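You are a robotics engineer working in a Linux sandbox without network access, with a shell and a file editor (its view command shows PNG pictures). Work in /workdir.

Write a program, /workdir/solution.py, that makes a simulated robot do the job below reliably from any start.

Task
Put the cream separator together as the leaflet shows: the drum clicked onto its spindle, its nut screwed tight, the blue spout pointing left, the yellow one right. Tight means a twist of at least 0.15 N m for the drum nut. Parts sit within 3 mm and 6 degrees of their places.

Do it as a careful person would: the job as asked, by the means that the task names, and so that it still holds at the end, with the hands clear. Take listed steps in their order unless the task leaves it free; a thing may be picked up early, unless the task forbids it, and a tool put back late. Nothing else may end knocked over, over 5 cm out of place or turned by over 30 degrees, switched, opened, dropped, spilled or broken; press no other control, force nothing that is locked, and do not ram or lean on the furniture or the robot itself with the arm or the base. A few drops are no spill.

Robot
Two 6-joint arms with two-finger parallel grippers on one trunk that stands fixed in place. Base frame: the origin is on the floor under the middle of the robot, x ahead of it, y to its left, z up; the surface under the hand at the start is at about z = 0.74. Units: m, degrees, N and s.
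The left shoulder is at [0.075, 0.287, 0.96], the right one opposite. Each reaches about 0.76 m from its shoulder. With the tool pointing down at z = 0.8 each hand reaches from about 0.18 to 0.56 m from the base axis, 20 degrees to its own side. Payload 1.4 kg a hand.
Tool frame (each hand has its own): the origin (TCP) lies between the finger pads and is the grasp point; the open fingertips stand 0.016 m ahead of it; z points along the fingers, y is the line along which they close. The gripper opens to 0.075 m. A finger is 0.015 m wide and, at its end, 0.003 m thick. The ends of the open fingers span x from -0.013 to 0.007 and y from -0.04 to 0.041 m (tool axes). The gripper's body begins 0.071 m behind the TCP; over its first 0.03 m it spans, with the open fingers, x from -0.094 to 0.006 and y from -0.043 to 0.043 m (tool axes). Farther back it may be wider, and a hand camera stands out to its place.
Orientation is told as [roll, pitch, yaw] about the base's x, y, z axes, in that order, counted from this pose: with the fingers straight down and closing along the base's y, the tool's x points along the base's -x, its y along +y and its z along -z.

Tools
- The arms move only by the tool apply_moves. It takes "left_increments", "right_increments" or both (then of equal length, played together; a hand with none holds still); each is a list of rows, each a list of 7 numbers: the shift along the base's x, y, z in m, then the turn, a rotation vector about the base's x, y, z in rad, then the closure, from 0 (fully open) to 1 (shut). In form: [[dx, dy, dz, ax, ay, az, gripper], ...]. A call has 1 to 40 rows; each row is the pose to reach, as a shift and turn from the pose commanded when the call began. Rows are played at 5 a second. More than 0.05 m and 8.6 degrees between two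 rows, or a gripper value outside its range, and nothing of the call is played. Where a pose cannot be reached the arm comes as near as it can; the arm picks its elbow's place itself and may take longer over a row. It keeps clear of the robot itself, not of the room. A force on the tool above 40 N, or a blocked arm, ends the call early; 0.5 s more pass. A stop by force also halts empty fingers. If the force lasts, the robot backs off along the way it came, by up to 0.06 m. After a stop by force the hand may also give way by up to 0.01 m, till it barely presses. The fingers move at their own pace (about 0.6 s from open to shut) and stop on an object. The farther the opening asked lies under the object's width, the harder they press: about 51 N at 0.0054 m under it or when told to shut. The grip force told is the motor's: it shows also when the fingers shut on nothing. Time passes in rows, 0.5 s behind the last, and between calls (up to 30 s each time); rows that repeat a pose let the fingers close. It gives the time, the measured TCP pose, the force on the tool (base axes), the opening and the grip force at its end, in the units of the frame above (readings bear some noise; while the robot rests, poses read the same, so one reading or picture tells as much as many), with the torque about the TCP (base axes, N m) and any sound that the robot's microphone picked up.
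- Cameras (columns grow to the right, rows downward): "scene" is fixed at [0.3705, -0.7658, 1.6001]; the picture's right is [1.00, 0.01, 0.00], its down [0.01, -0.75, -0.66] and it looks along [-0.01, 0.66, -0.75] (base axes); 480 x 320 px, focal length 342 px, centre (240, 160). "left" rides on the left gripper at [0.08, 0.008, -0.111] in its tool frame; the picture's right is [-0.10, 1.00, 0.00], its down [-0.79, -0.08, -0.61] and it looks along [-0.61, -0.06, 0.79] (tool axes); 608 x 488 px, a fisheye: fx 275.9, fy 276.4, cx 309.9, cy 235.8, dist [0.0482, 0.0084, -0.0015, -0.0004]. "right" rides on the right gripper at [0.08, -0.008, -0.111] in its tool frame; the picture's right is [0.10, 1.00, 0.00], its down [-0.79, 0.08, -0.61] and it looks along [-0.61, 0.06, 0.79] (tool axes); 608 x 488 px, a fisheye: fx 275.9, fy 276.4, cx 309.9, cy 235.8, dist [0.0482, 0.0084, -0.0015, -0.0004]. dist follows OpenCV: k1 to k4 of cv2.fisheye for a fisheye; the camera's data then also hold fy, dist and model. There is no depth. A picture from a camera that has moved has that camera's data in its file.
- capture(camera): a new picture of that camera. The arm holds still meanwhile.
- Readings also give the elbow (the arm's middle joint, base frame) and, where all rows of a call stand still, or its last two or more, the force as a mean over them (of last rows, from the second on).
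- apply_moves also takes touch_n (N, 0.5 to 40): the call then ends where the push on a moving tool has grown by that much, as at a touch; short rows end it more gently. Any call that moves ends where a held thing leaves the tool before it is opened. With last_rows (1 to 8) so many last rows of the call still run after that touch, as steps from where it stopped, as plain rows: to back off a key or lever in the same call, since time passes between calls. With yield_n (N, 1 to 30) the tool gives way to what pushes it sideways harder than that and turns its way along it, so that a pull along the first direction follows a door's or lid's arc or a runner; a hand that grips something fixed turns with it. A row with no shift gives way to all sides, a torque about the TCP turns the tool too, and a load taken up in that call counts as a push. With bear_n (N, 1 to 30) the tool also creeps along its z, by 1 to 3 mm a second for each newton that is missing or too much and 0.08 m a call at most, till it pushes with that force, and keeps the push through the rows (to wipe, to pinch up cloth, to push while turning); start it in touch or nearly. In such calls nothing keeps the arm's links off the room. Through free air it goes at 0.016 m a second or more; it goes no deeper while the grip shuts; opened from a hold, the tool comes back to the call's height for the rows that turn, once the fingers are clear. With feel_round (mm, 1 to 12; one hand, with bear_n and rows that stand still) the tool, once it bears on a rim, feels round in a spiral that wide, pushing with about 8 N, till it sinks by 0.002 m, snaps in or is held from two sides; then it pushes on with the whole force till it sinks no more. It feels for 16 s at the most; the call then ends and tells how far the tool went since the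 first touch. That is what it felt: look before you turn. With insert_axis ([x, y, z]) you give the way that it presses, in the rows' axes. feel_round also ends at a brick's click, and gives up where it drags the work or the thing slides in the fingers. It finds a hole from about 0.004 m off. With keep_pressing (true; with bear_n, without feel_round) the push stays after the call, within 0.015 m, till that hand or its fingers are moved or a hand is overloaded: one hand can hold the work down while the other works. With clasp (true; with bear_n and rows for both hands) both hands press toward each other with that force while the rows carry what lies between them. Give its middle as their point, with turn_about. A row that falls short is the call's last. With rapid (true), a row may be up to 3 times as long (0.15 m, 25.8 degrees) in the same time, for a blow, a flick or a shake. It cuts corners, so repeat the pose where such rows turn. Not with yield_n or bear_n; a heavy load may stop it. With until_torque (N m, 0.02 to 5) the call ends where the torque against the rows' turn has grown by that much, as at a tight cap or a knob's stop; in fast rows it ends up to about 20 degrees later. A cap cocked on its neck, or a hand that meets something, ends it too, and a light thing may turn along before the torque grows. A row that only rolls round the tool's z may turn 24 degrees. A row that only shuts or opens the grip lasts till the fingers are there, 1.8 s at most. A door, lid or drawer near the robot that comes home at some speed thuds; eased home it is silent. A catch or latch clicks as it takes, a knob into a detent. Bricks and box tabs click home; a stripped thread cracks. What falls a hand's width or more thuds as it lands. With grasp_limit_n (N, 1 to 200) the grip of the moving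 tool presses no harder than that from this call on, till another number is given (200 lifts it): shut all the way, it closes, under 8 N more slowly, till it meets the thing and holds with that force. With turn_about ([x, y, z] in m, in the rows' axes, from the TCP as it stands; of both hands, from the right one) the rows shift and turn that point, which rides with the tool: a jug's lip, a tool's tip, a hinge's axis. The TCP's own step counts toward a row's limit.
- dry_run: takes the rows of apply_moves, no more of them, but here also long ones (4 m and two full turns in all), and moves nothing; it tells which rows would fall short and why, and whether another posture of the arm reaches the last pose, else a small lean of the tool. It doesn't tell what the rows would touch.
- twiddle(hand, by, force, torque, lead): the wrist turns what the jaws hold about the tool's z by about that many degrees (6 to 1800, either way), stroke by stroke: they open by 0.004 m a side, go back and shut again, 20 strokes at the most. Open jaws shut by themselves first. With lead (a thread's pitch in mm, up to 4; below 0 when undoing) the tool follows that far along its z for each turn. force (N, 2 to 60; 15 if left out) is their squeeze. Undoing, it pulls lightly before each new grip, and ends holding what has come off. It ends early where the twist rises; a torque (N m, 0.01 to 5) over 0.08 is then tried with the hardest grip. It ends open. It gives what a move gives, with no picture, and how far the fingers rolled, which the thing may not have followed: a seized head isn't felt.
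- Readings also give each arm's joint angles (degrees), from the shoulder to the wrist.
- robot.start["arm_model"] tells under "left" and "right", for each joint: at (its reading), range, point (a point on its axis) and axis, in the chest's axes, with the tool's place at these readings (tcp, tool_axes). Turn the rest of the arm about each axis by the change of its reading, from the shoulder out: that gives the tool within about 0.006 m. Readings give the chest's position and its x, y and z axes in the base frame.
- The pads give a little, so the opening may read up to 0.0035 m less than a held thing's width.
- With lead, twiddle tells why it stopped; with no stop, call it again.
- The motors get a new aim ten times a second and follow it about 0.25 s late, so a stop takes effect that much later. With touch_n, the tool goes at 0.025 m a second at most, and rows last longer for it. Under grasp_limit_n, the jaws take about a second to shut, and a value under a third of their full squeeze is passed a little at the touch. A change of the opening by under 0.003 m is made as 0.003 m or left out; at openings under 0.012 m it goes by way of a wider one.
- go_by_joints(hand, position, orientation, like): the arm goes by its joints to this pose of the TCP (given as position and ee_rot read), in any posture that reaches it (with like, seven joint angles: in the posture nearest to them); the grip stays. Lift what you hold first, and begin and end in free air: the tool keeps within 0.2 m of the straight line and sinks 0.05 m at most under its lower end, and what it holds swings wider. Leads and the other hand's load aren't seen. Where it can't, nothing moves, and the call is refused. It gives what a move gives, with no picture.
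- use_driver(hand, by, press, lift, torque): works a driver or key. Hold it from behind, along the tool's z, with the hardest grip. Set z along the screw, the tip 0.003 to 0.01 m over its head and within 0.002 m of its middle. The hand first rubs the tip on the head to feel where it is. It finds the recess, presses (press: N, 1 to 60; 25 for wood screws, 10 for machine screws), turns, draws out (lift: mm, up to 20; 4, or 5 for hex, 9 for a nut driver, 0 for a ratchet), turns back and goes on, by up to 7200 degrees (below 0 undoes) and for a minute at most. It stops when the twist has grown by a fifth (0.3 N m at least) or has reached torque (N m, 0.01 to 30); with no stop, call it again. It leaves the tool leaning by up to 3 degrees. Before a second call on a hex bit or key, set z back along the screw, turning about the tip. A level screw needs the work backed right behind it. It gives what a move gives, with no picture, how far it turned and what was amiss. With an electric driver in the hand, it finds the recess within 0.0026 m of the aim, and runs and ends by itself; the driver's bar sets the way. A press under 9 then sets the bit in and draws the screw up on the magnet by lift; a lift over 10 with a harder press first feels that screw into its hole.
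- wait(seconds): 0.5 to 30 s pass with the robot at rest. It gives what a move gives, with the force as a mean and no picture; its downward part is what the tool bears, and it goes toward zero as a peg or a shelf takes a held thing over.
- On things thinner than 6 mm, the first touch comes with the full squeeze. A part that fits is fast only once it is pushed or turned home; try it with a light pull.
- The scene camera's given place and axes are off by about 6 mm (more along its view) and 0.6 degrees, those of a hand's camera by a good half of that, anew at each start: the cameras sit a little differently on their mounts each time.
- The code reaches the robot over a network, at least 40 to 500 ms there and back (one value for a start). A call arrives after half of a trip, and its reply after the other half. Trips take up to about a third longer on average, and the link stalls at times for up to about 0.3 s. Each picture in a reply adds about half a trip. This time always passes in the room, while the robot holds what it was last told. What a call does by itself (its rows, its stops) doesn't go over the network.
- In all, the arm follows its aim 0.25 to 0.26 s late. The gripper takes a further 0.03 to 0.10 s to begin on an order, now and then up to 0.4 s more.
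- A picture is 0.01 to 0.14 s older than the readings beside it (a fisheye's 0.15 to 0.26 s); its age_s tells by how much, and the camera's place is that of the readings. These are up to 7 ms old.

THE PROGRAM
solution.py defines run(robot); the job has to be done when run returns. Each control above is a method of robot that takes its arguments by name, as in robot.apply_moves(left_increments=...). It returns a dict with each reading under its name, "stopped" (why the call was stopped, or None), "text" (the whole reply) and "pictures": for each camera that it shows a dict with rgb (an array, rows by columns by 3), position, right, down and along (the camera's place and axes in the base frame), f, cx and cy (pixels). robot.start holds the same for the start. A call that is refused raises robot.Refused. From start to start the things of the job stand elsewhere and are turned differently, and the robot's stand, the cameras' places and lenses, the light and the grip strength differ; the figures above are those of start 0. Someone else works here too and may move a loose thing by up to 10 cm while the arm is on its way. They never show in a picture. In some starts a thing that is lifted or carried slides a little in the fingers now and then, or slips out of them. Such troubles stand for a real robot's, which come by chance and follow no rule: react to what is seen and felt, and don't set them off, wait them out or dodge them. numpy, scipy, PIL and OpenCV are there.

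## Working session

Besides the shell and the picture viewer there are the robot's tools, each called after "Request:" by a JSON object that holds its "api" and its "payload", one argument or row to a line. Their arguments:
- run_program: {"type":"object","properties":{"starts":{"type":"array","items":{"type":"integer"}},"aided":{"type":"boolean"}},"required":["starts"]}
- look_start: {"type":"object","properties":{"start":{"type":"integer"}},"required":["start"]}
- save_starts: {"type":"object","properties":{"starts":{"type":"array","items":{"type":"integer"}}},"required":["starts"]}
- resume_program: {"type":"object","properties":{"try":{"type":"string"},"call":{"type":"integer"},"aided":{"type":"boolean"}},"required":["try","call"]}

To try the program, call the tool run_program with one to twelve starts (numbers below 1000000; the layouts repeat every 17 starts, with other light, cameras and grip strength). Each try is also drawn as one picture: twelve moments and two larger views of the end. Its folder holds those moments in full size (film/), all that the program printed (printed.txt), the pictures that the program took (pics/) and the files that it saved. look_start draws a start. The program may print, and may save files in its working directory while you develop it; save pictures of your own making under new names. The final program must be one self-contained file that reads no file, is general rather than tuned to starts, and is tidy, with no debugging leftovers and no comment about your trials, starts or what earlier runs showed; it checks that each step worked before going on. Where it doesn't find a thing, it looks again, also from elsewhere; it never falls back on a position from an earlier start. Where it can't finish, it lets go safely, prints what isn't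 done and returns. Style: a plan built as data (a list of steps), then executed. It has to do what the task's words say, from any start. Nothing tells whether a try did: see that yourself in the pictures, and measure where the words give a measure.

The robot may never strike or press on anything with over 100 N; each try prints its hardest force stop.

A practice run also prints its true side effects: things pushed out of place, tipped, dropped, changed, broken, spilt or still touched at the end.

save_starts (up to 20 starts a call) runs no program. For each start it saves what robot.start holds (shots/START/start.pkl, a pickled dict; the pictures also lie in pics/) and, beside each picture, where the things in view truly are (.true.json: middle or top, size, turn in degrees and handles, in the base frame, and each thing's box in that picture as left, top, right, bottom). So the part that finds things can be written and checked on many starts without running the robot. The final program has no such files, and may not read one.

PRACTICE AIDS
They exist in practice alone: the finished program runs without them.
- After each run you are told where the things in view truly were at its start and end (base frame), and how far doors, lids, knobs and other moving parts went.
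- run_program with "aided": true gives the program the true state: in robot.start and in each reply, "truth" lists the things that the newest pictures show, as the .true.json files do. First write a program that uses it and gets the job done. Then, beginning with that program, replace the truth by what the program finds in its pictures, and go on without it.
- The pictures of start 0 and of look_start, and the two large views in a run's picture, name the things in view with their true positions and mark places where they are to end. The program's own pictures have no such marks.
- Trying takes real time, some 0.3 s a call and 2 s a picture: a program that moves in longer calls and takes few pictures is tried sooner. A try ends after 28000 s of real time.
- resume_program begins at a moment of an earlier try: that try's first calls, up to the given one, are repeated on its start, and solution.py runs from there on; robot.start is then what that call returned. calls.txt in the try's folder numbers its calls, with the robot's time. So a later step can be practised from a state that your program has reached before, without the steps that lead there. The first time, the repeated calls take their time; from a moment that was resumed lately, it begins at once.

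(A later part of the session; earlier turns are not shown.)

```bash
cd /workdir && cat src/d_belief.py src/e_room.py; cat zdev.py
```

```text
# ---------------------------------------------------------------- what is known


@dataclass
class Reading:
    """An arm's joints as read, how far they trail their command, and the gripper's opening."""

    joints: np.ndarray
    trail: np.ndarray
    width: float


class Thing:
    """A part of the separator. Its pose is in the base frame, or in the tool frame of its holder."""

    def __init__(self, kind, slot):
        self.kind, self.slot = kind, slot
        self.shapes = SHAPES[kind]
        self.body, self.hue = self.shapes[0], HUE_OF.get(kind, "grey")
        self.middle = self.body.height / 2 * Z
        self.pose = self.holder = None
        self.fitted = self.missed = self.faint = False

    def bodies(self, pose):
        return [(shape, pose @ shape.place) for shape in self.shapes]


# An arm's errors: joint offsets, sag under weight, backlash, the place of its foot, the camera's
# mount, and a slack that changes as the arm moves.
OFFSET, SAG, LASH, FOOT, SEAT, SLACK = (slice(6 * i, 6 * i + 6) for i in range(6))
ARM_GUESS = np.r_[np.zeros(6), np.array([0, 0.04, 0, 0.28, 0.28, 0]) * DEG,
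                  [-0.35, -0.04, -0.03, -0.05, -0.22, -0.2], np.zeros(18)]
ARM_SPREAD = np.r_[[1.8 * DEG] * 6, np.array([0, 0.04, 0.06, 0.2, 0.2, 0.1]) * DEG, [0.15, 0.05, 0.05, 0.08, 0.12, 0.12],
                   [2.5 * MM] * 3, [0.5 * DEG] * 3, [3 * MM] * 3, [0.3 * DEG] * 3, [0.45 * MM] * 3, [0.1 * DEG] * 3]
TRUNK_SPREAD = np.array([7 * MM, 0, 0, 0, 0, 1.5 * DEG])
LEAST_QUALITY = 0.42


def spread(across, up, tilt, yaw):
    """A pose's standard deviations, from millimetres and degrees."""
    return np.array([across * MM, across * MM, up * MM, tilt * DEG, tilt * DEG, yaw * DEG])


class Belief:
    """One Kalman filter over the errors of both arms and the poses of all things."""

    def __init__(self, kinds):
        self.arm_slot = {hand: 36 * i + np.arange(36) for i, hand in enumerate(SIDE)}
        self.things = [Thing(kind, 72 + 6 * i + np.arange(6)) for i, kind in enumerate(kinds)]
        self.errors = {hand: ARM_GUESS.copy() for hand in SIDE}
        self.covariance = np.diag(np.r_[ARM_SPREAD, ARM_SPREAD, np.zeros(6 * len(kinds))] ** 2)
        feet = np.concatenate([slot[FOOT] for slot in self.arm_slot.values()])
        trunk = np.vstack([np.linalg.inv(twists(shoulder(hand))) * TRUNK_SPREAD for hand in SIDE])
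        self.covariance[np.ix_(feet, feet)] += trunk @ trunk.T
        self.readings = {}
        self.woods = {hand: [] for hand in SIDE}

    def all(self, kind):
        return [thing for thing in self.things if thing.kind == kind]

    def one(self, kind):
        return self.all(kind)[0]

    def known(self):
        return [thing for thing in self.things if thing.pose is not None]

    def held(self, hand):
        return next((thing for thing in self.things if thing.holder == hand), None)

    def follow(self, readings):
        """Takes new readings; the farther an arm has moved, the less is known of its slack."""
        for hand, reading in readings.items():
            moved = norm(reading.joints - self.readings.get(hand, reading).joints)
            keep = np.exp(-moved / (20 * DEG) - 0.25 * min(1, moved / DEG) - 0.02)
            slot = self.arm_slot[hand][SLACK]
            self.errors[hand][SLACK] *= keep
            self.covariance[slot] *= keep
            self.covariance[:, slot] *= keep
            self.covariance[slot, slot] += (1 - keep**2) * ARM_SPREAD[SLACK] ** 2
        self.readings = readings

    def true_tool(self, hand, joints, trail=np.zeros(6)):
        """Where the tool truly is at these readings, and how that depends on the arm's errors."""
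        errors = self.errors[hand]
        tool, points, axes = linkage(hand, joints)
        torques = weight_torques(tool, points, axes)
        hinges = np.vstack([np.cross(points, axes).T, axes.T])
        slopes = np.hstack([hinges, hinges * torques, hinges * trail, twists(shoulder(hand)),
                            np.zeros((6, 6)), twists(tool[:3, 3])])
        tool = tool_at(hand, joints + errors[OFFSET] + errors[SAG] * torques + errors[LASH] * trail)
        tool = nudged(tool, errors[FOOT], shoulder(hand))
        return nudged(tool, errors[SLACK], tool[:3, 3]), slopes

    def tool(self, hand):
        return self.true_tool(hand, self.readings[hand].joints, self.readings[hand].trail)[0]

    def joints_to(self, hand, tool, trail=np.zeros(6)):
        """The readings at which the tool truly has this pose."""
        wanted = tool
        for _ in range(4):
            wanted = wanted @ inverse(self.true_tool(hand, joints_for(hand, wanted), trail)[0]) @ tool
        return joints_for(hand, wanted)

    def read_as(self, hand, postures):
        """About how the joints read when the arm truly has these postures."""
        errors, usual = self.errors[hand], np.array([10, 25, 75, 65, 90, 0]) * DEG
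        tools = inverse(nudged(np.eye(4), errors[FOOT], shoulder(hand))) @ tool_at(hand, postures)
        return joints_for(hand, tools) - errors[OFFSET] - errors[SAG] * weight_torques(*linkage(hand, usual))

    def mount(self, hand):
        return nudged(MOUNT[hand], self.errors[hand][SEAT], MOUNT[hand][:3, 3])

    def where(self, thing):
        return self.tool(thing.holder) @ thing.pose if thing.holder else thing.pose

    def suppose(self, thing, pose, deviations, holder=None):
        """Forgets what was known of a thing and starts from this pose, given in the base frame."""
        parent = self.tool(holder) if holder else np.eye(4)
        thing.pose, thing.holder = inverse(parent) @ pose, holder
        axes = np.kron(np.eye(2), parent[:3, :3])
        self.covariance[thing.slot] = self.covariance[:, thing.slot] = 0
        self.covariance[np.ix_(thing.slot, thing.slot)] = axes.T @ np.diag(deviations**2) @ axes

    def loosen(self, thing, deviations):
        """Allows that the thing may have moved by about this much."""
        axes = np.kron(np.eye(2), self.tool(thing.holder)[:3, :3] if thing.holder else np.eye(3))
        self.covariance[np.ix_(thing.slot, thing.slot)] += axes.T @ np.diag(deviations**2) @ axes

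    def slide(self, thing, size):
        """Allows that a held thing may have slid between the pads, by about so many millimetres."""
        self.covariance[thing.slot, thing.slot] += (size * np.array([MM, 0.1 * MM, MM, 0.3 * DEG, 2 * DEG, 0.3 * DEG])) ** 2

    def tool_slopes(self, hand):
        slopes = np.zeros((6, len(self.covariance)))
        slopes[:, self.arm_slot[hand]] = self.true_tool(hand, self.readings[hand].joints, self.readings[hand].trail)[1]
        return slopes

    def camera_slopes(self, hand):
        slopes, tool = self.tool_slopes(hand), self.tool(hand)
        slopes[:, self.arm_slot[hand][SEAT]] = twists((tool @ self.mount(hand))[:3, 3], tool[:3, :3])
        return slopes

    def thing_slopes(self, thing):
        slopes = self.tool_slopes(thing.holder) if thing.holder else np.zeros((6, len(self.covariance)))
        axes = self.tool(thing.holder)[:3, :3] if thing.holder else np.eye(3)
        slopes[:, thing.slot] = twists(carry(self.where(thing), thing.middle), axes)
        return slopes

    def absorb(self, slopes, sighting):
        shared = self.covariance @ slopes.T
        gain = shared @ np.linalg.inv(np.eye(6) + sighting.information @ slopes @ shared)
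        change = gain @ sighting.pull
        self.covariance -= gain @ sighting.information @ shared.T
        self.covariance = (self.covariance + self.covariance.T) / 2
        for hand in SIDE:
            self.errors[hand] += change[self.arm_slot[hand]]
        for thing in self.known():
            thing.pose = nudged(thing.pose, change[thing.slot], carry(thing.pose, thing.middle))

    def measure(self, picture, outline, centre, slopes, least):
        """Fits an outline and gives the quality; learns from it if that is at least the least."""
        slopes = np.linalg.solve(twists(centre), slopes - self.camera_slopes(picture.hand))
        sighting = fit_outline(picture, outline, centre, slopes @ self.covariance @ slopes.T)
        if sighting is None:
            return None
        if sighting.surprise > 4.5:
            return 0.0
        if sighting.quality >= least:
            self.absorb(slopes, sighting)
            picture.pose = self.tool(picture.hand) @ self.mount(picture.hand)
        return sighting.quality

    def attend(self, picture):
        self.follow(picture.readings)
        picture.aim(self.tool(picture.hand) @ self.mount(picture.hand), self.mount(picture.hand))
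        if len(self.woods[picture.hand]) < 9 and (wood := picture.wood()) is not None:
            self.woods[picture.hand].append(wood)

    def hue_score(self, picture, pixels, hue):
        return picture.hue_score(pixels, hue, np.median(self.woods[picture.hand], 0))

    def see_fingers(self, picture):
        tool = self.tool(picture.hand)
        points, tangents = finger_edges(picture.readings[picture.hand].width)

        def outline(twist):
            pose = nudged(tool, twist, tool[:3, 3])
            return carry(pose, points), tangents @ pose[:3, :3].T

        self.measure(picture, outline, tool[:3, 3], self.tool_slopes(picture.hand), 0.6)
        picture.aim(picture.pose, self.mount(picture.hand))

    def see_stand(self, picture):
        """The two front edges of the robot's stand are a landmark for a camera ahead of it."""
        line = STAND_EDGE + np.linspace(-0.25, 0.25, 80)[:, None] * Y
        points = np.vstack([line, line - STAND_THICKNESS * Z])
        points = points[picture.shows(points)]

        def outline(twist):
            return carry(nudged(np.eye(4), twist, STAND_EDGE), points), np.tile(turn(twist[3:]) @ Y, (len(points), 1))

        if picture.eye[0] > STAND_EDGE[0] + 0.1 and len(points) > len(line):
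            self.measure(picture, outline, STAND_EDGE, np.zeros((6, len(self.covariance))), 0.55)

    def bodies(self, but=None):
        return [body for thing in self.known() if thing is not but for body in thing.bodies(self.where(thing))]

    def visible_edges(self, picture, thing, pose):
        """A thing's edges at this pose, without those that anything hides."""
        step = 3.5 * norm(carry(pose, thing.middle) - picture.eye) / picture.focal[0]
        own, rest, all_points, all_tangents = thing.bodies(pose), self.bodies(but=thing), [], []
        for shape, place in own:
            points, tangents = shape.edges(carry(inverse(place), picture.eye), step)
            points, tangents = carry(place, points), tangents @ place[:3, :3].T
            seen = picture.shows(points)
            rays = unit(points - picture.eye)
            for body, stand in own + rest:
                middle = carry(stand, body.height / 2 * Z) - picture.eye
                near = seen & (middle @ middle - (rays @ middle) ** 2 < body.reach**2)
                if stand is not place and near.any():
                    back = inverse(stand)
                    seen[near] = ~body.hides(carry(back, points[near]), carry(back, picture.eye))
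            all_points.append(points[seen])
            all_tangents.append(tangents[seen])
        return np.vstack(all_points), np.vstack(all_tangents)

    def see(self, picture, thing, least=LEAST_QUALITY):
        """The quality of a thing's fit in a picture, from 0 to 1; None if it is out of view."""
        pose = self.where(thing)
        centre = carry(pose, thing.middle)
        if angle_between(centre - picture.eye, picture.pose[:3, 2]) > 70 * DEG:
            return None
        last = {}

        def outline(twist):
            if not last or norm((twist - last["twist"]) * [1, 1, 1, 0.05, 0.05, 0.05]) > 1.2 * MM:
                last.update(twist=twist, edges=self.visible_edges(picture, thing, nudged(pose, twist, centre)))
            change = nudged(pose, twist, centre) @ inverse(nudged(pose, last["twist"], centre))
            return carry(change, last["edges"][0]), last["edges"][1] @ change[:3, :3].T

        return self.measure(picture, outline, centre, self.thing_slopes(thing), least)


# ---------------------------------------------------------------- the room

BOARD = TABLE + 12 * MM
PEG_SEAT = TABLE + 22 * MM
CELL = 8 * MM
GRID = np.stack(np.meshgrid(np.arange(0.12, 0.9, CELL), np.arange(-0.68, 0.8, CELL), indexing="ij"), -1)
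PEG, COLLAR, HOLDER, COLUMN, TRUNK = rod(7, 31), rod(16, 12), rod(12, 30), rod(65, 270), rod(50, 600)
ON_PEGS = ("cone disc", "top disc")


def level(height):
    """The grid's points at one height."""
    return np.dstack([GRID, np.full(GRID.shape[:2], height)]).reshape(-1, 3)


def grid_cells(points):
    cells = np.clip((points[..., :2] - GRID[0, 0]) / CELL + 0.5, 0, np.array(GRID.shape[:2]) - 1).astype(int)
    return cells[..., 0], cells[..., 1]


def distance_map(taken):
    return CELL * (cv2.distanceTransform((~taken).astype(np.uint8), cv2.DIST_L2, 5) - 0.5)


def block_gap(beside, above):
    return np.where((beside > 0) & (above > 0), np.hypot(beside, above), np.maximum(beside, above))


def stand_gap(points):
    over = points[..., 2] - STAND_EDGE[2]
    return block_gap(points[..., 0] - STAND_EDGE[0], np.maximum(over, -STAND_THICKNESS - over))


def in_sight(picture, points, bodies):
    """Which points neither the gripper nor these bodies hide."""
    seen = picture.shows(points)
    rays, ranges = unit(points - picture.eye), norm(points - picture.eye)
    for shape, pose in bodies:
        middle = carry(pose, shape.height / 2 * Z) - picture.eye
        near = seen & (middle @ middle - (rays @ middle) ** 2 < shape.reach**2) & (ranges > norm(middle) - shape.reach)
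        if near.any():
            seen[near] = ~shape.hides(carry(inverse(pose), points[near]), carry(inverse(pose), picture.eye))
    return seen


def in_plain_view(belief, picture, thing):
    """Whether so much of a thing should show, from so near, that it can't be overlooked."""
    pose = belief.where(thing)
    points = carry(pose, thing.body.skin(thing.body.reach / 3))
    return norm(pose[:3, 3] - picture.eye) < 0.45 and in_sight(picture, points, belief.bodies(but=thing)).mean() > 0.6


def hue_votes(belief, pictures, points, hue, bodies):
    """For each point, how well the pictures in which these bodies don't hide it agree on this hue."""
    total, count = np.zeros(len(points)), np.full(len(points), 0.5)
    for picture in pictures:
        seen = in_sight(picture, points, bodies)
        total += seen * belief.hue_score(picture, picture.project(points), hue)
        count += seen
    return total / count


class Room:
    """All that is in the arms' way besides the parts: table, peg board, leaflet and the robot's stand."""

    def __init__(self):
        self.to_edge = self.to_tall = np.ones(GRID.shape[:2])
        self.board = None
        self.fixtures = [(COLUMN, frame([*shoulder(hand)[:2], TABLE])) for hand in SIDE] + [(TRUNK, frame([-0.04, 0, TABLE]))]

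    def map_table(self, belief, pictures):
        """The table is the hull of its wood; wide pale patches at its back are things that stand there."""
        def patches(hue, size):
            cells = hue_votes(belief, pictures, level(TABLE), hue, belief.bodies()).reshape(GRID.shape[:2]) > 0.45
            brush = cv2.getStructuringElement(cv2.MORPH_ELLIPSE, (size, size))
            wide = cv2.morphologyEx(cells.astype(np.uint8), cv2.MORPH_OPEN, brush)
            return cells & (cv2.dilate(wide, np.ones((5, 5))) > 0)

        outlines, _ = cv2.findContours(patches("brown", 3).astype(np.uint8), cv2.RETR_EXTERNAL, cv2.CHAIN_APPROX_SIMPLE)
        table = cv2.fillConvexPoly(np.zeros(GRID.shape[:2], np.uint8), cv2.convexHull(max(outlines, key=cv2.contourArea)), 1)
        self.to_edge = distance_map(table == 0)
        self.to_tall = distance_map(patches("pale", 11) & (GRID[..., 0] > 0.52))

    def map_board(self, belief):
        """The board lies under the things that stand on its pegs and in its holder."""
        standing = [thing for thing in belief.known() if thing.kind in ON_PEGS + ("tank stopper",)
                    and thing.pose[2, 2] > 0.95 and thing.pose[2, 3] > BOARD - 4 * MM]
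        if len(standing) < 4:
            raise Trouble("the peg board was not found")
        middle, size, yaw = cv2.minAreaRect(np.array([thing.pose[:2, 3] for thing in standing], np.float32))
        self.board = frame([*middle, BOARD], turn(yaw * DEG * Z)), np.array(size) / 2 + 44 * MM
        for thing in standing:
            shapes = (PEG, COLLAR) if thing.kind in ON_PEGS else (HOLDER,)
            self.fixtures += [(shape, frame([*thing.pose[:2, 3], BOARD])) for shape in shapes]

    def beside_board(self, points):
        pose, half = self.board
        return (np.abs((points - pose[:3, 3]) @ pose[:3, :2]) - half).max(-1)

    def gap(self, points, bodies):
        """How far each point is from the room and these bodies. What is tall leans back as a leaflet does."""
        height = points[:, 2] - TABLE
        gap = np.minimum(height, stand_gap(points))
        gap = np.minimum(gap, block_gap(self.to_tall[grid_cells(points - 0.22 * height[:, None] * X)], height - 0.36))
        if self.board:
            gap = np.minimum(gap, block_gap(self.beside_board(points), points[:, 2] - BOARD))
        across = np.ascontiguousarray(points[:, 1])
        for shape, pose in self.fixtures + bodies:
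            middle = carry(pose, shape.height / 2 * Z)
            near = np.flatnonzero(np.abs(across - middle[1]) < shape.reach + AROUND)
            near = near[norm(points[near] - middle) < shape.reach + AROUND]
            gap[near] = np.minimum(gap[near], shape.gap(carry(inverse(pose), points[near])))
        return gap


# ================= dev only
import pickle,os,json,time,sys
np.set_printoptions(suppress=True,linewidth=200,precision=1)
class Spy:
    def __init__(s,r,n=0): s.r=r; s.start=r.start; s.Refused=r.Refused; s.n=n; s.t=0
    def __getattr__(s,name):
        f=getattr(s.r,name)
        def g(**kw):
            r=f(**kw); s.n+=1; s.t=r.get('t',s.t)
            if name not in('capture','dry_run'):
                x=' | '.join(l for l in r['text'].split('\n') if not l.startswith(('stops so far','t:','left_','right_','chest','left joints','right joints')))
                if x: say('NOTE',x[:400])
            if name=='dry_run' and 'short' in r['text']: say('DRY',r['text'][:300])
            return r
        return g
SPY=[None]; LOGF=open('trace.txt','w') if 'runs/' in os.getcwd() or 1 else None
def say(*a): print(f'[{SPY[0].n} {SPY[0].t:.0f}]',*a,file=LOGF,flush=True)
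def rel(job,t):
    p=inverse(job.belief.one('base').pose)@job.belief.where(t); return f'{p[:3,3]*1000} tilt{p[:2,2]/DEG} yaw{heading(p[:,0])/DEG:.0f}'
def short(k): return k.split()[0][:4] if 'spout' in k or k.startswith('top') else k.split()[-1][:4]
def wrap_method(cls,name,before=None,after=None):
    f=getattr(cls,name)
    def g(self,*a,**k):
        if before: before(self,*a,**k)
        r=f(self,*a,**k)
        if after: after(self,r,*a,**k)
        return r
    setattr(cls,name,g)
CUR={}
def after_pic(rig,p,hand): CUR['pic']=p
QS={}
wrap_method(Belief,'see',after=lambda B,q,p,t,*a: QS.__setitem__(t,q))
wrap_method(Job,'look',before=lambda *a: QS.clear())
_print=print
def print(*a,**k):
    _print(*a,**k)
    if not k: say('PRINT',*a)
def after_look(job,_,hand,*a):
    Q=QS
    p=CUR['pic']; B=job.belief; t=B.held(hand) or CUR.get('thing') or B.one('base')
    if t.pose is None: t=B.one('base')
    say('look',hand[0],' '.join(f'{short(k.kind)}{q:.2f}'.replace('0.','.') +'!'*k.missed for k,q in Q.items() if q is not None and (q<0.5 and not k.fitted or k is t or k.kind=='base')),'|',short(t.kind),rel(job,t))
    E=np.vstack([B.visible_edges(p,x,B.where(x))[0] for x in B.known()])
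    pickle.dump(dict(jpg=cv2.imencode('.png',np.ascontiguousarray(p.rgb[...,::-1]))[1],focal=p.focal,centre=p.centre,bend=p.bend,pose=p.pose,edges=E.astype(np.float32),target=carry(B.where(t),t.middle),half=t.body.reach*1.3+0.025,things=[(x.kind,B.where(x),x.holder) for x in B.known()],tool=B.tool(hand),width=job.rig.width(hand),hand=hand),open(f'look{SPY[0].n:04}.pkl','wb'))
def after_move(rig,r,hand,postures,pace,free=True):
    t=rig.belief.held(hand)
    if t and JOB and norm(rig.belief.where(t)[:2,3]-rig.belief.one('base').pose[:2,3])<0.03 or not free: say('  move',pace*1000,'err',(tool_at(hand,rig.joints(hand))-tool_at(hand,np.array(postures[-1])))[:3,3]*1000,rel(JOB[0],t) if t else '','F',np.array(rig.reply.get(hand+'_mean force',rig.reply[hand+'_contact_force'])))
def before_take(job,thing,g):
    if not g: return
    CUR['thing']=thing; T=thing.pose@g.pose
    say('TAKE',thing.kind,g.hand,f'cost{g.cost:.1f} w{g.grip.width} tilt{np.arctan2(g.pose[2,0],-g.pose[2,2])/-DEG:.0f} h{g.pose[2,3]*1000:.0f}',T[:3,3]*1000,joints_for(g.hand,T)/DEG,'STAGE' if g.stage is not None else '')
JOB=[]
wrap_method(Job,'chart',before=lambda job,P: pickle.dump([(dict(rgb=p.rgb,f=p.focal[0],fy=p.focal[1],cx=p.centre[0]+.5,cy=p.centre[1]+.5,dist=p.bend[:4][::-1]),p.hand,{h:vars(r) for h,r in p.readings.items()}) for p in P],open('survey.pkl','wb')))
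wrap_method(Job,'push',after=lambda job,r,t,part,f: say('  push',f,rel(job,t)))
wrap_method(Rig,'picture',after=after_pic); wrap_method(Job,'look',after=after_look); wrap_method(Rig,'move',after=after_move); wrap_method(Job,'approach',before=before_take)
wrap_method(Rig,'set_opening',after=lambda rig,r,hand,o,force=200: say('  grip',f'{o*1000:.0f}->{rig.width(hand)*1000:.1f} {rig.reply[hand+"_grip_force"]}N') if o==0 else None)
def after_play(rig,r,hand,commands,**k):
    F=np.array(rig.reply[hand+'_contact_force'])
    if norm(F)>16: say('  FORCE',F)
wrap_method(Rig,'play',after=after_play)
SERVO=open('servo.txt','w')
def before_learn(sv,q,d,trail):
    if JOB:
        rig=JOB[0].rig; hand=[h for h in SIDE if rig.servos[h] is sv][0]; t=rig.belief.held(hand)
        print(hand,(t.kind if t else 'none').replace(' ','_'),*np.round(np.r_[rig.joints(hand)/DEG,d,trail/DEG,sv.trail(q,d)/DEG],2),file=SERVO,flush=True)
wrap_method(Servo,'learn',before=before_learn)
wrap_method(Rig,'rub',after=lambda rig,r,hand,*a,**k: say('  RUB',rel(JOB[0],rig.belief.held(hand))))
wrap_method(Rig,'wind',after=lambda rig,r,hand,tools: say('  wind',f'{difference(tools[-1],tools[0])[5]/DEG:.0f} twist {r:.2f} T',rig.reply[hand+'_ft_torque'][2],rig.sounds))
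def truth_now(job,kind):
    if 'truth' not in SPY[0].start: return
    T=SPY[0].capture(camera='scene')['truth']
    say('TRUTH',[(t['name'],t['centre'],t['yaw'],t['tilt'],t['foot_top_z']) for t in T if t['name']==kind and t['centre'][2]>0.8])
PERSIST=Job.persist
wrap_method(Job,'persist',after=lambda job,r,w,t,step,**k: truth_now(job,step.kind))
wrap_method(Job,'search',before=lambda job,t,*a: say('SEARCH',t.kind),after=lambda job,r,t,*a: say('  found',t.pose is not None and rel(job,t)))
class Pk(pickle.Pickler):
    def persistent_id(s,o):
        if isinstance(o,Spy): return 'robot'
        if o is SPY[0].Refused: return 'robot'
        if isinstance(o,Turned): return ('shape',ALLSH().index(o))
    def reducer_override(s,o):
        if isinstance(o,type) and globals().get(o.__name__) is o and o.__module__==__name__: return (eval,(o.__name__,))
        return NotImplemented
def ALLSH(): return [x for v in SHAPES.values() for x in v if x is not NOZZLE_TIP]+[PEG,COLLAR,HOLDER,COLUMN,TRUNK,NOZZLE_TIP]
class Un(pickle.Unpickler):
    def persistent_load(s,i): return SPY[0] if i=='robot' else ALLSH()[i[1]]
    def find_class(s,m,n):
        if n=='eval': return lambda x: globals()[x]
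        return super().find_class(m,n)
def checkpoint(job,i):
    with open(f'state{i:02}.pkl','wb') as f: Pk(f).dump((job,i,SPY[0].n,SPY[0].t))
    say('CHECKPOINT',i,'call',SPY[0].n)
def truth_all(job):
    if 'truth' in SPY[0].start: say('END',[(short(t['name']),t['yaw'],t['tilt'],t['foot_top_z'][0]) for t in SPY[0].capture(camera='scene')['truth'] if t['name'] in SHAPES])
def fixup(job):
    for t in job.belief.things: t.shapes=SHAPES[t.kind]
    job.troubles=(Trouble,SPY[0].Refused,np.linalg.LinAlgError)
    if not hasattr(job,'shunned'):
        job.shunned={h:[] for h in SIDE}; job.hand='left'; job.belief.one('base').fitted=True
        for t in job.belief.things: t.missed=t.faint=False
def run(robot):
    if MAXTRIES: PERSIST.__defaults__=(MAXTRIES,)
    SPY[0]=spy=Spy(robot)
    if RESUME: job,first,spy.n,spy.t=Un(open('/workdir/runs/'+RESUME,'rb')).load(); JOB.append(job); fixup(job)
    else:
        job=Job(spy); JOB.append(job); job.survey(); first=0
        say('survey',job.belief.one('base').pose[:3,3]*1000,[t.kind for t in job.belief.things if t.pose is None])
    try:
        if 'before' in globals(): first=before(job)
        for i in range(first,LAST):
            checkpoint(job,i); getattr(job,PLAN[i][0])(PLAN[i][1])
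        checkpoint(job,LAST)
        if 'extra' in globals(): extra(job)
    except job.troubles as e: print('TROUBLE',e)
    if LAST==len(PLAN): job.withdraw(); truth_all(job)
```

```bash
cd /workdir && cat src/f_finding.py src/a_geometry.py; cat dev.py
```

```text
# ---------------------------------------------------------------- finding things


@dataclass
class Guess:
    """Where a thing may be."""

    merit: float
    pose: np.ndarray
    deviations: np.ndarray


def best_of(guesses):
    return max(guesses, key=lambda guess: guess.merit, default=None)


def likeness(belief, pictures, thing, middles, axes, blur, by_hue):
    """How much each place and axis looks like the thing, over all pictures that show it."""
    total, weights = np.zeros(len(middles)), np.full(len(middles), 0.6)
    for picture in pictures:
        some = np.flatnonzero(in_sight(picture, middles, belief.bodies(but=thing)))
        if not len(some):
            continue
        toward, axis = picture.eye - middles[some], axes[some]
        view = np.rint(np.arccos(np.clip(np.sum(unit(toward) * axis, axis=1), -1, 1)) / (10 * DEG)).astype(int)
        across = unit(np.cross(axis, toward))
        basis = (np.stack([np.cross(across, axis), across, axis], 1) @ picture.pose[:3, :3]).astype(np.float32)
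        origin = ((-toward - thing.middle[2] * axis) @ picture.pose[:3, :3]).astype(np.float32)[:, None]
        points, tangents, inner = (part[view] @ basis for part in thing.body.templates())
        pixels = picture.lens(points + origin)
        along = picture.lens(points + origin + np.float32(MM) * tangents) - pixels
        clear = picture.clear[picture.cells(pixels)]
        edges = np.sum(picture.edge_score(pixels, along[..., ::-1] * [1, -1], blur) * clear, axis=1)
        hue = belief.hue_score(picture, picture.lens(inner + origin), thing.hue).mean(1) if by_hue else 1
        weight = clear.mean(1) ** 2 * np.minimum(1, (0.35 / norm(toward)) ** 2)
        total[some] += weight * edges / np.maximum(clear.sum(1), 1) * (0.25 + 0.75 * hue)
        weights[some] += weight
    return total / weights


def vacant(belief, thing, middles):
    """Which places no other known thing takes up."""
    free = np.ones(len(middles), bool)
    for other in belief.known():
        if other is not thing and not other.holder:
            room = 0.8 * (min(thing.body.radius, thing.middle[2] + 10 * MM) + min(other.body.radius, other.body.reach))
            free &= norm((middles - carry(other.pose, other.middle))[:, :2]) > room
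    return free


def leaders(middles, merit, apart, count):
    """The best places that lie some way apart."""
    chosen = []
    for i in np.argsort(-merit)[:3000]:
        if len(chosen) < count and (not chosen or norm(middles[chosen] - middles[i]).min() > apart):
            chosen.append(i)
    return chosen


def candidates(belief, pictures, thing, rests, allowed, by_hue, count):
    """Poses at which the thing may be, best first, with their likeness. Rests are (tilt, origin's z)."""
    middles, axes = [], []
    for tilt, height in rests:
        places, votes = level(height + np.cos(tilt) * thing.middle[2]), allowed.astype(float)
        if by_hue:
            votes[allowed] = hue_votes(belief, pictures, places[allowed.ravel()], thing.hue, belief.bodies(but=thing))
        likely = smooth(votes, np.clip(thing.body.radius / 0.016, 0.5, 2)) > 0.1
        places = places[likely.ravel() & allowed.ravel() & vacant(belief, thing, places)]
        for yaw in np.arange(0, 360, 24 if np.sin(tilt) > 0.1 else 360) * DEG:
            middles.append(places)
            axes.append(np.tile(turn(yaw * Z) @ turn(tilt * Y) @ Z, (len(places), 1)))
    middles, axes = np.vstack(middles), np.vstack(axes)
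    if not len(middles):
        return []
    merit = np.concatenate([likeness(belief, pictures, thing, middles[i:i + 5000], axes[i:i + 5000], 4, by_hue)
                            for i in range(0, len(middles), 5000)])
    best = leaders(middles + 0.03 * axes, merit, 0.02, 2 * count + 6)
    middles, axes = middles[best], axes[best]
    for blur, shift, lean in [(2, 4, 8), (2, 3, 8), (2, 2, 6), (1, 1.5, 4), (1, 1, 3), (1, 0.6, 2)]:
        jitter = RANDOM.normal(size=(2, len(middles), 50, 3)) * (np.arange(50) > 0)[:, None]
        lean *= DEG * np.where(np.abs(axes[:, 2]) > 0.7, 0.008 / thing.body.reach, 1)[:, None, None]
        middles = (middles[:, None] + jitter[0] * shift * MM * [1, 1, 0.4]).reshape(-1, 3)
        axes = unit(axes[:, None] + jitter[1] * lean * [1, 1, 0.3]).reshape(-1, 3)
        merit = likeness(belief, pictures, thing, middles, axes, blur, by_hue)
        best = merit.reshape(-1, 50).argmax(1) + np.arange(0, len(merit), 50)
        middles, axes, merit = middles[best], axes[best], merit[best]
    return [(frame(middles[i] - thing.middle[2] * axes[i], turn_onto(Z, axes[i])), merit[i])
            for i in leaders(middles, merit * vacant(belief, thing, middles), 0.02, count)]


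def find_yaw(belief, pictures, thing):
    """The thing's pose turned to where its nozzle shows or, for the base, its lugs and their screws."""
    def votes(marks, hue):
        points = carry(thing.pose, (about(2, yaws) @ marks.T).transpose(0, 2, 1)).reshape(-1, 3)
        bodies = belief.bodies(but=thing) + [(thing.body, thing.pose)]
        return hue_votes(belief, pictures, points, hue, bodies).reshape(len(yaws), -1).mean(1)

    yaws = np.arange(-180, 180) * DEG
    if thing.kind == "base":
        lugs = np.array([[x, side * r, 5] for side in (1, -1) for r in (78, 92) for x in (-9, 9)]) * MM
        screws = np.array([[0, side * 84, 7] for side in (1, -1)]) * MM
        merit = (votes(lugs, "green") + votes(screws, "grey")) * (np.abs(yaws) < 60 * DEG)
    else:
        shares = np.linspace(0.25, 0.95, 4)[:, None]
        merit = sum(votes(carry(tube.place, shares * tube.height * Z), thing.hue) for tube in (NOZZLE, NOZZLE_TIP))
    merit = sum(np.roll(merit, k) * (5 - abs(k)) for k in range(-4, 5))
    return thing.pose @ frame(rotation=turn(yaws[merit.argmax()] * Z))


def sweep(belief, pictures, things, least=LEAST_QUALITY):
    """Fits the things in every picture; gives the qualities by picture and thing."""
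    qualities = []
    for picture in pictures:
        belief.attend(picture)
        qualities.append([belief.see(picture, thing, least) for thing in things])
    return np.array(qualities, float)


def find_base(belief, pictures):
    """The belief that fits the green base best, of several tries with the pictures in different orders."""
    for picture in pictures:
        belief.attend(picture)
        belief.see_fingers(picture)
    places = level(TABLE + 0.06)
    votes = hue_votes(belief, pictures, places, "green", []) * (np.abs(places[:, 1]) < 0.4)
    place = places[smooth(votes.reshape(GRID.shape[:2]), 4).argmax()]
    base = belief.one("base")
    base.shapes = [base.body]
    belief.suppose(base, frame([*place[:2], TABLE]), spread(20, 0.1, 0.05, 0.01))
    outside = carry(base.pose, base.body.skin(15 * MM))
    hidden = np.array([1 - picture.shows(outside).mean() + norm(picture.eye - place) for picture in pictures])
    tries = []
    for _ in range(4):
        attempt = deepcopy(belief, {id(shape): shape for shapes in SHAPES.values() for shape in shapes})
        order = [pictures[i] for i in np.argsort(hidden + RANDOM.normal(0, 0.08, len(hidden)))]
        fit = np.nansum(sweep(attempt, order, [attempt.one("base")], 0.5) ** 2)
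        strain = sum(np.sum(((errors - ARM_GUESS) / (ARM_SPREAD + 1e-9)) ** 2) for errors in attempt.errors.values())
        tries.append((fit - 0.02 * strain, attempt))
    merit, belief = max(tries, key=lambda pair: pair[0])
    if merit < 0.12 * len(pictures):
        raise Trouble("the green base was not found")
    base = belief.one("base")
    for picture in pictures:
        belief.attend(picture)
        belief.see_stand(picture)
    for picture in pictures:
        belief.attend(picture)
    base.pose, base.shapes, base.fitted = find_yaw(belief, pictures, base), SHAPES["base"], True
    belief.loosen(base, spread(0, 0, 0, 2))
    return belief


def weigh(belief, pictures, thing, pose, deviations):
    """The guess, with a nozzle turned to where it shows, and its merit: if it fits the pictures, the near ones above all."""
    belief.suppose(thing, pose, deviations)
    if thing.kind in SPOUTS:
        belief.suppose(thing, pose := find_yaw(belief, pictures, thing), deviations)
    qualities = sweep(belief, pictures, [thing], np.inf)[:, 0]
    weights = np.minimum(1, (0.35 / norm([picture.eye for picture in pictures] - pose[:3, 3])) ** 2) * np.isfinite(qualities)
    thing.pose, total = None, np.nansum(weights * qualities)
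    if np.sum(qualities > LEAST_QUALITY) >= 2 and total > LEAST_QUALITY * weights.sum():
        yield Guess(total / (weights.sum() + 0.3), pose, deviations)


def guesses_on_table(belief, pictures, thing, rests, allowed, by_hue):
    """Where the thing may be on the allowed cells, the likeliest first. What is nearly upright is set square."""
    for pose, _ in candidates(belief, pictures, thing, rests, allowed, by_hue, 3):
        floors = [height for tilt, height in rests if tilt == 0 and abs(height - pose[2, 3]) < 4 * MM]
        if floors and pose[2, 2] > 0.98 and thing.kind != "drum nut":
            yield from weigh(belief, pictures, thing, frame([*carry(pose, thing.middle)[:2], floors[0]]), spread(3, 0.3, 0.2, 3))
        else:
            yield from weigh(belief, pictures, thing, pose, spread(3, 2, 4, 4))


def guesses_over(belief, pictures, thing, seat, rise):
    """Where the thing may be at its seat, or hanging on the stack up to rise above it."""
    for lift in np.arange(0, rise, 3 * MM):
        yield from weigh(belief, pictures, thing, shifted(seat, lift * Z), spread(2, 1, 5, 3) if lift else spread(0.7, 0.7, 1, 3))
"""Assembles the cream separator.

The two hand cameras fit the outlines of the parts. One Kalman filter holds the places of the
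parts together with the errors of the arms, so every picture also improves the arms' aim. The job
is a list of steps; each is planned against a collision model, carried out, and then checked.
"""
from contextlib import suppress
from copy import deepcopy
from dataclasses import dataclass, replace
from functools import lru_cache
from itertools import chain

import cv2
import numpy as np
from scipy.spatial.transform import Rotation

MM = 0.001
DEG = np.pi / 180
X, Y, Z = np.eye(3)
TABLE = 0.74
STAND_EDGE = np.array([0.164, 0, 0.86])
STAND_THICKNESS = 0.06
SIDE = {"left": 1, "right": -1}
OTHER = {"left": "right", "right": "left"}
RANDOM = np.random.default_rng(0)


class Trouble(Exception):
    """A step could not be done as planned."""


# ---------------------------------------------------------------- frames


def norm(v):
    return np.sqrt(np.sum(np.square(v), axis=-1))


def unit(v):
    return v / np.maximum(norm(v), 1e-12)[..., None]


def turn(vector):
    return cv2.Rodrigues(np.array(vector, float))[0]


def turn_vector(rotation):
    return Rotation.from_matrix(rotation).as_rotvec()


def turn_onto(a, b):
    """The least rotation that takes direction a to direction b."""
    axis = np.cross(a, b)
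    if norm(axis) < 1e-9:
        return np.eye(3) if a @ b > 0 else turn(np.pi * unit(np.cross(a, X + Y / 3)))
    return turn(unit(axis) * np.arctan2(norm(axis), a @ b))


def angle_between(a, b):
    return np.arctan2(norm(np.cross(a, b)), a @ b)


def wrap(angle):
    return (angle + np.pi) % (2 * np.pi) - np.pi


def frame(position=(0, 0, 0), rotation=np.eye(3)):
    pose = np.eye(4)
    pose[:3, :3], pose[:3, 3] = rotation, position
    return pose


def inverse(pose):
    return frame(-pose[:3, 3] @ pose[:3, :3], pose[:3, :3].T)


def carry(pose, points):
    return points @ pose[:3, :3].T + pose[:3, 3]


def shifted(pose, shift):
    return frame(pose[:3, 3] + shift, pose[:3, :3])


def nudged(pose, twist, centre):
    """The pose shifted by twist[:3] and turned about centre by twist[3:]."""
    rotation = turn(twist[3:])
    return frame(centre + twist[:3] + rotation @ (pose[:3, 3] - centre), rotation @ pose[:3, :3])


def difference(to, start):
    return np.r_[to[:3, 3] - start[:3, 3], turn_vector(to[:3, :3] @ start[:3, :3].T)]


def blend(start, to, share):
    return nudged(start, share * difference(to, start), start[:3, 3])


def twists(centre, axes=np.eye(3)):
    """Shifts along the axes and turns about them through centre, as twists at the origin."""
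    return np.block([[axes, np.cross(centre, axes.T).T], [np.zeros((3, 3)), axes]])


def heading(vector):
    return np.arctan2(vector[1], vector[0])


# ---------------------------------------------------------------- the arms' geometry

DOWN = np.diag([-1.0, 1.0, -1.0])
JOINT_LOW = np.array([-140, -60, 25, -88, 2, -118]) * DEG
JOINT_HIGH = np.array([110, 118, 160, 88, 178, 118]) * DEG
WRIST_TO_TOOL = np.array([0.044, 0, 0.1663])
OPEN = 0.075


def shoulder(hand):
    return np.array([0.06, 0.3 * SIDE[hand], 0.96])


def pointing(yaw, pitch, roll=0.0):
    """The tool turned to yaw, its fingers leaning forward from straight down by pitch."""
    return turn(yaw * Z) @ turn(-pitch * Y) @ turn(roll * X) @ DOWN


def about(axis, angles):
    """Rotations about a coordinate axis, one for each angle."""
    i, j = (axis + 1) % 3, (axis + 2) % 3
    rotation = np.zeros(np.shape(angles) + (3, 3))
    rotation[..., axis, axis] = 1
    rotation[..., i, i] = rotation[..., j, j] = np.cos(angles)
    rotation[..., j, i] = np.sin(angles)
    rotation[..., i, j] = -np.sin(angles)
    return rotation


def linkage(hand, joints):
    """Tool poses, points on the joint axes and the axes, for any array of postures."""
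    s = SIDE[hand]
    links = [((0, 0, 0), 2, -s, 0), ((0.02, 0, 0), 1, 1, 0), ((0, 0, 0.264), 1, 1, 0),
             ((-0.06, 0, 0.245), 1, 1, 0), ((0, 0, 0.074), 0, -s, np.pi / 2), ((0, 0, 0), 2, -s, 0)]
    point, rotation, points, axes = shoulder(hand), about(2, 0 * joints[..., 0]), [], []
    for i, (offset, axis, sense, zero) in enumerate(links):
        point = point + rotation @ offset
        points.append(point)
        axes.append(sense * rotation[..., axis])
        rotation = rotation @ about(axis, sense * (joints[..., i] - zero))
    tool = np.zeros(joints.shape[:-1] + (4, 4))
    tool[..., :3, :3], tool[..., :3, 3], tool[..., 3, 3] = rotation, point + rotation @ WRIST_TO_TOOL, 1
    return tool, np.stack(points, -2), np.stack(axes, -2)


def tool_at(hand, joints):
    return linkage(hand, joints)[0]


def joints_for(hand, tool):
    """The elbow-up posture for any array of tool poses; beyond reach the elbow is straight."""
    s, rotation = SIDE[hand], tool[..., :3, :3]
    wrist = tool[..., :3, 3] - rotation @ WRIST_TO_TOOL - shoulder(hand)
    yaw = np.arctan2(wrist[..., 1], wrist[..., 0])
    local = about(2, -yaw) @ rotation
    pitch = np.arctan2(local[..., 0, 2], local[..., 2, 2]) % (2 * np.pi)
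    lean = -np.arcsin(np.clip(local[..., 1, 2], -1, 1))
    local = about(0, -lean) @ about(1, -pitch) @ local
    roll = np.arctan2(local[..., 1, 0], local[..., 0, 0])
    out = norm(wrist[..., :2]) - 0.02 - 0.074 * np.sin(pitch)
    up = wrist[..., 2] - 0.074 * np.cos(pitch)
    upper, lower = 0.264, np.hypot(0.245, 0.06)
    bend = np.arccos(np.clip((out**2 + up**2 - upper**2 - lower**2) / (2 * upper * lower), -1, 1))
    lift = np.arctan2(out, up) - np.arctan2(lower * np.sin(bend), upper + lower * np.cos(bend))
    elbow = bend + np.arctan2(0.06, 0.245)
    return np.stack([-s * yaw, lift, elbow, pitch - lift - elbow, np.pi / 2 - s * lean, -s * roll], -1)


def point_slopes(hand, joints, point):
    """How a point that rides with the tool moves with each joint."""
    _, points, axes = linkage(hand, joints)
    return np.cross(axes, point - points).T


def joint_room(joints):
    return np.minimum(joints - JOINT_LOW, JOINT_HIGH - joints).min(-1)


def weight_torques(tool, points, axes):
    """The torque that the arm's own weight puts on each joint."""
    middles = [(points[1] + points[2]) / 2, (points[2] + points[3]) / 2, points[3], points[4],
               points[4] + 0.07 * tool[:3, 2]]
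    masses = np.triu(np.tile([0, 1.2, 0.9, 0.4, 0.4, 0.6], (6, 1)))[:, 1:]
    levers = np.einsum("jm,jmk->jk", masses, np.array(middles)[None] - points[:, None])
    return np.sum(axes * np.cross(levers, -9.81 * Z), axis=1)
import glob,pickle,json,time,sys
import types
src=''.join(open(f).read() for f in sorted(glob.glob('/workdir/src/[a-y]_*.py')))
import os
if open('/workdir/lib.py').read()!=src:
    open(f'/workdir/lib.{os.getpid()}','w').write(src); os.replace(f'/workdir/lib.{os.getpid()}','/workdir/lib.py')
from lib import *
import lib
from mont import mont
np.set_printoptions(suppress=True,linewidth=200,precision=2)
def pose_of(r,h): return frame(r[h+'_position'],Rotation.from_euler('xyz',r[h+'_ee_rot'],degrees=True).as_matrix()@DOWN)
def old_pics(f):
    L=pickle.load(open(f,'rb')); out=[]; cmd={}
    for e in L:
        cmd[e['h']]=joints_for(e['h'],frame(*e['cmd']))
        if e['kind']=='cap':
            rd={}
            for h in SIDE:
                q=joints_for(h,pose_of(e['r'],h)); rd[h]=Reading(q,cmd.get(h,q)-q,e['r'][h+'_width'])
            out.append(Picture(e['pic'],e['h'],rd))
    return out
def truth(s):
    tr={}
    for c in ['scene','left','right']:
        for t in json.load(open(f'/workdir/shots/{s%17}/pics/000_{c}.true.json'))['things']: tr[(t['name'],tuple(t['centre']))]=t
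    return [t for t in tr.values() if t['name'] in SHAPES]
def true_pose(t):
    p=np.array([*t['centre'][:2],t['foot_top_z'][0]]); R=turn(t['yaw']*DEG*Z)
    if 'spout' in t['name']: p-=0.039*R[:,0]
    return frame(p,R)
def draw(B,pic,scale=2,things=None,rot=True):
    im=cv2.resize(np.ascontiguousarray(pic.rgb[:370,:,::-1]),None,fx=scale,fy=scale,interpolation=cv2.INTER_CUBIC)
    for t in things or B.known():
        for u,v in pic.project(B.visible_edges(pic,t,B.where(t))[0]): cv2.circle(im,(int(round((u+.5)*scale-.5)),int(round((v+.5)*scale-.5))),0 if scale<3 else 1,(255,0,255),-1)
    return cv2.rotate(im,cv2.ROTATE_180) if rot else im
KINDS=['base','drum bottom']+['cone disc']*6+['top disc','drum hood','drum nut','skim spout','cream spout','float chamber','milk float','milk tank','tank stopper']
def zoomed(B,p,target,half,W=480,things=None,up=Z,marks=True):
    o=p.eye; a=target-o; D=norm(a); a=a/D; r=unit(np.cross(a,up)); d=np.cross(a,r); f=W/2/(half/D)
    u,v=np.meshgrid(np.arange(W)-W/2,np.arange(W)-W/2)
    m=p.project(o+(a+u[...,None]/f*r+v[...,None]/f*d)).astype(np.float32)
    im=cv2.remap(np.ascontiguousarray(p.rgb[...,::-1]),m[...,0],m[...,1],cv2.INTER_LANCZOS4)
    for t in (things or B.known()) if marks else []:
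        c=B.visible_edges(p,t,B.where(t))[0]-o
        for x,y,z in zip(c@r,c@d,c@a):
            if z>0: cv2.circle(im,(int(round(x/z*f+W/2)),int(round(y/z*f+W/2))),1,(255,0,255),-1)
    return im

def load(f):
    x=pickle.load(open(f,'rb'))
    for t in (x[0] if isinstance(x,tuple) else x).things: t.shapes=SHAPES[t.kind]; t.body=t.shapes[0]
    return x
def ALLSH(): return [x for v in SHAPES.values() for x in v if x is not NOZZLE_TIP]+[PEG,COLLAR,HOLDER,COLUMN,TRUNK,NOZZLE_TIP]
class Un(pickle.Unpickler):
    def persistent_load(s,i): return None if i=='robot' else ALLSH()[i[1]]
    def find_class(s,m,n):
        if n=='eval': return lambda x: getattr(lib,x)
        return super().find_class(m,n)
def state(f):
    job=Un(open('/workdir/runs/'+f,'rb')).load()[0]
    if not hasattr(job,'shunned'): job.shunned={h:[] for h in SIDE}
    return job
def logged(f):
    """Belief and Picture rebuilt from a logged look; the arm's errors are frozen."""
    d=pickle.load(open(f,'rb')); h=d['hand']; B=Belief([k for k,_,_ in d['things']])
    B.covariance*=0; B.errors={x:np.zeros(36) for x in SIDE}
    q=joints_for(h,d['tool']); B.readings={x:Reading(q,np.zeros(6),d['width']) for x in SIDE}
    B.errors[h][SEAT]=difference(inverse(d['tool'])@d['pose'],MOUNT[h])
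    for t,(k,pose,holder) in zip(B.things,d['things']): t.pose=pose
    p=Picture(dict(rgb=cv2.imdecode(d['jpg'],1)[...,::-1],f=d['focal'][0],fy=d['focal'][1],cx=d['centre'][0]+.5,cy=d['centre'][1]+.5,dist=d['bend'][:4][::-1]),h,B.readings)
    B.attend(p); return B,p
def try_shapes(kind,files,profiles,dev=(1.5,1.5,2,1)):
    L=[logged(f) for f in files]; P0=[B.one(kind).pose for B,p in L]
    for name,shape in profiles.items():
        qs=[]
        for (B,p),pose in zip(L,P0):
            t=B.one(kind); t.body=shape; t.shapes=[shape]+t.shapes[1:]; B.suppose(t,pose,spread(*dev)); qs.append(B.see(p,t,9) or 0)
        print(name,np.round(np.mean(qs),3),np.round(qs,2))
```

```bash
cd /workdir && ls runs | tail -12; grep -n "CHECKPOINT 21" -A40 runs/047_start26/trace.txt | cut -c1-220 | head -50; grep -h END runs/04[4-7]*/trace.txt | cut -c1-700
```

```text
047_start26
047_start29
047_start30
047_start31
sv_start10
sv_start11
sv_start12
sv_start13
sv_start14
sv_start15
sv_start16
sv_start9
363:[589 1440] CHECKPOINT 21 call 589
364-[589 1440] TAKE tank stopper right cost0.5 w21.2 tilt40 h113 [ 398.8 -428.1  864.7] [-20.8   3.4 135.9   0.5  89.8  -0.5] 
365-[595 1456] look r stop.63 | stop [  49.9 -407.4   10.9] tilt[-0.1  0.2] yaw-1
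366-[597 1459] look r stop.67 | stop [  50.2 -407.7   10.9] tilt[-0.1  0.2] yaw-0
367-[601 1468]   grip 0->20.6 58.1N
368-[603 1471] look r stop.78 | stop [  51.1 -409.1   58.2] tilt[-0.9  1.1] yaw-0
369-[605 1480]   move 35.0 err [-1.5 -1.   0. ] [ -1.7  -1.1 244.2] tilt[ 0.2 -0.1] yaw60 F [-1.9 -2.3 -4.2]
370-[606 1480] look r stop.88 | stop [ -1.7  -0.9 244.5] tilt[-0.  -0.7] yaw60
371-[607 1482]   move 12.0 err [ 0.6  0.  -0.1] [  0.9  -0.2 238.9] tilt[-0.1 -0. ] yaw60 F [-0.1  0.   0.4]
372-[608 1482] look r stop.86 | stop [  1.   -0.  238.9] tilt[-0.1 -0.1] yaw60
373-[609 1485]   move 4.0 err [-0.  -0.8  0. ] [ -0.3  -1.5 238.5] tilt[0.1 0.1] yaw60 F [-1.8 -0.8 -2.2]
374-[610 1486]   move 4.0 err [ 1.1 -0.4 -0.1] [  1.3  -0.8 238.8] tilt[-0.1 -0. ] yaw60 F [0.7 0.9 0.2]
375-[611 1488]   move 4.0 err [-0.1 -0.3  0.1] [ -0.6  -0.5 238.6] tilt[ 0.2 -0.1] yaw60 F [-0.7  0.5  0.3]
376-[612 1490]   move 4.0 err [0.5 0.7 2.7] [  1.    0.9 226.1] tilt[1.3 1.2] yaw60 F [ 0.  -0.4  0.2]
377-[613 1493]   move 12.0 err [-0.3  0.4  9.9] [  1.1   2.  222.8] tilt[-0.9 -0.9] yaw60 F [ 0.1 -0.6  2.8]
378-[614 1496]   push 15 [  1.4   1.3 215.6] tilt[-0.  -0.1] yaw60
379-[615 1500]   push 20 [  0.9   2.1 212.6] tilt[-0.1 -0.2] yaw60
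380-[616 1505]   push 25 [  1.3   1.7 212.6] tilt[-0.1 -0.2] yaw60
381-[617 1505] look r stop.83 | stop [  1.3   1.7 212.7] tilt[ 0.2 -0. ] yaw60
382-[618 1507]   move 4.0 err [1.5 1.6 1.1] [  1.4   1.7 212.8] tilt[ 0.1 -0.2] yaw60 F [2.9 1.5 3.1]
383-[621 1511] TRUTH [('tank stopper', [0.357, -0.018, 1.015], -31.0, 2, [0.953, 1.076])]
384-[621 1511] CHECKPOINT 22 call 621
385-[621 1511] TAKE skim spout left cost0.7 w17 tilt60 h23 [353.6  90.  850. ] [ 16.7  15.9 132.2   5.2  34.1 -59. ] 
386-[627 1529] look l base.75 skim.74 | skim [ 0.3  0.3 87.3] tilt[-0.3 -0.2] yaw90
387-[628 1529] look l base.74 skim.78 | skim [ 0.3  0.4 86.5] tilt[-0.1 -0.5] yaw90
388-[629 1529] TRUTH [('skim spout', [0.355, 0.019, 0.852], 90.0, 0, [0.827, 0.877])]
389-[629 1529] CHECKPOINT 23 call 629
390-[629 1529] TAKE cream spout right cost0.6 w17 tilt-45 h26 [ 354.2 -134.4  897.3] [  3.3  16.  125.9  35.   45.3  94.2] 
391-[635 1546] look r base.66 crea.82 | crea [  0.   -0.3 131.2] tilt[-0.3  0.1] yaw-90
392-[636 1546] look r base.66 crea.82 | crea [  0.1  -0.4 131.4] tilt[-0.3  0.3] yaw-90
393-[637 1546] TRUTH [('cream spout', [0.355, -0.059, 0.896], -90.0, 0, [0.871, 0.921])]
394-[637 1546] CHECKPOINT 24 call 637
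395-[640 1554] END [('skim', 90.0, 0, 0.827), ('crea', -90.0, 0, 0.871), ('cham', -83.0, 0, 0.915), ('tank', -29.0, 0, 0.945), ('stop', -31.0, 2, 0.953)]
[543 1308] END [('skim', 90.0, 0, 0.827), ('crea', -89.0, 0, 0.871), ('cham', 110.0, 0, 0.915), ('floa', -85.0, 0, 0.74), ('tank', 131.0, 0, 0.74), ('stop', -78.0, 0, 0.752), ('nut', 175.0, 0, 0.903)]
[573 1218] END [('skim', 90.0, 0, 0.827), ('crea', -90.0, 0, 0.871), ('cham', 31.0, 0, 0.915), ('floa', 150.0, 0, 0.74), ('tank', 67.0, 0, 0.74), ('stop', -87.0, 0, 0.752), ('bott', -106.0, 0, 0.829), ('nut', -163.0, 0, 0.903)]
[594 1286] END [('skim', 90.0, 0, 0.827), ('crea', -90.0, 0, 0.871), ('cham', 8.0, 0, 0.915), ('tank', 1.0, 0, 0.945), ('stop', -24.0, 1, 0.953)]
[658 1371] END [('skim', 90.0, 0, 0.827), ('crea', -90.0, 0, 0.871), ('cham', 31.0, 0, 0.915), ('tank', 22.0, 0, 0.945), ('stop', -27.0, 1, 0.953)]
[600 1395] END [('skim', 90.0, 0, 0.827), ('crea', -90.0, 0, 0.871), ('cham', 110.0, 0, 0.915), ('tank', 64.0, 0, 0.945), ('stop', -17.0, 0, 0.953)]
[787 1707] END [('skim', 90.0, 0, 0.827), ('crea', -90.0, 0, 0.871), ('cham', -150.0, 0, 0.915), ('tank', -107.0, 0, 0.945)]
[667 1337] END [('skim', 91.0, 0, 0.827), ('crea', -89.0, 0, 0.871), ('cham', -86.0, 0, 0.915), ('tank', -119.0, 0, 0.945), ('stop', -45.0, 0, 0.953)]
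[640 1554] END [('skim', 90.0, 0, 0.827), ('crea', -90.0, 0, 0.871), ('cham', -83.0, 0, 0.915), ('tank', -29.0, 0, 0.945), ('stop', -31.0, 2, 0.953)]
[334 680] END [('disc', -173.0, 0, 0.85), ('disc', -173.0, 0, 0.854), ('disc', -171.0, 0, 0.864), ('disc', -92.0, 0, 0.847), ('disc', -162.0, 0, 0.861), ('disc', -123.0, 0, 0.857), ('top', -63.0, 0, 0.868), ('hood', 43.0, 0, 0.845), ('skim', 97.0, 0, 0.74), ('crea', 86.0, 0, 0.74), ('cham', -83.0, 0, 0.74), ('floa', 75.0, 0, 0.74), ('tank', 49.0, 0, 0.74), ('stop', -90.0, 0, 0.752), ('bott', 40.0, 0, 0.829), ('nut', 90.0, 0, 0.74)]
[654 1324] END [('hood', 173.0, 0, 0.845), ('skim', 89.0, 0, 0.827), ('crea', -90.0, 0, 0.871), ('cham', 10.0, 0, 0.915), ('floa', -118.0, 0, 0.74), ('tank', -103.0, 0, 0.74), ('stop', -76.0, 0, 0.752), ('bott', -94.0, 0, 0.829), ('nut', -23.0, 0, 0.903)]
[650 1359] END [('skim', 90.0, 0, 0.827), ('crea', -89.0, 0, 0.871), ('cham', -125.0, 0, 0.915), ('tank', -77.0, 0, 0.945), ('stop', -27.0, 1, 0.953)]
```

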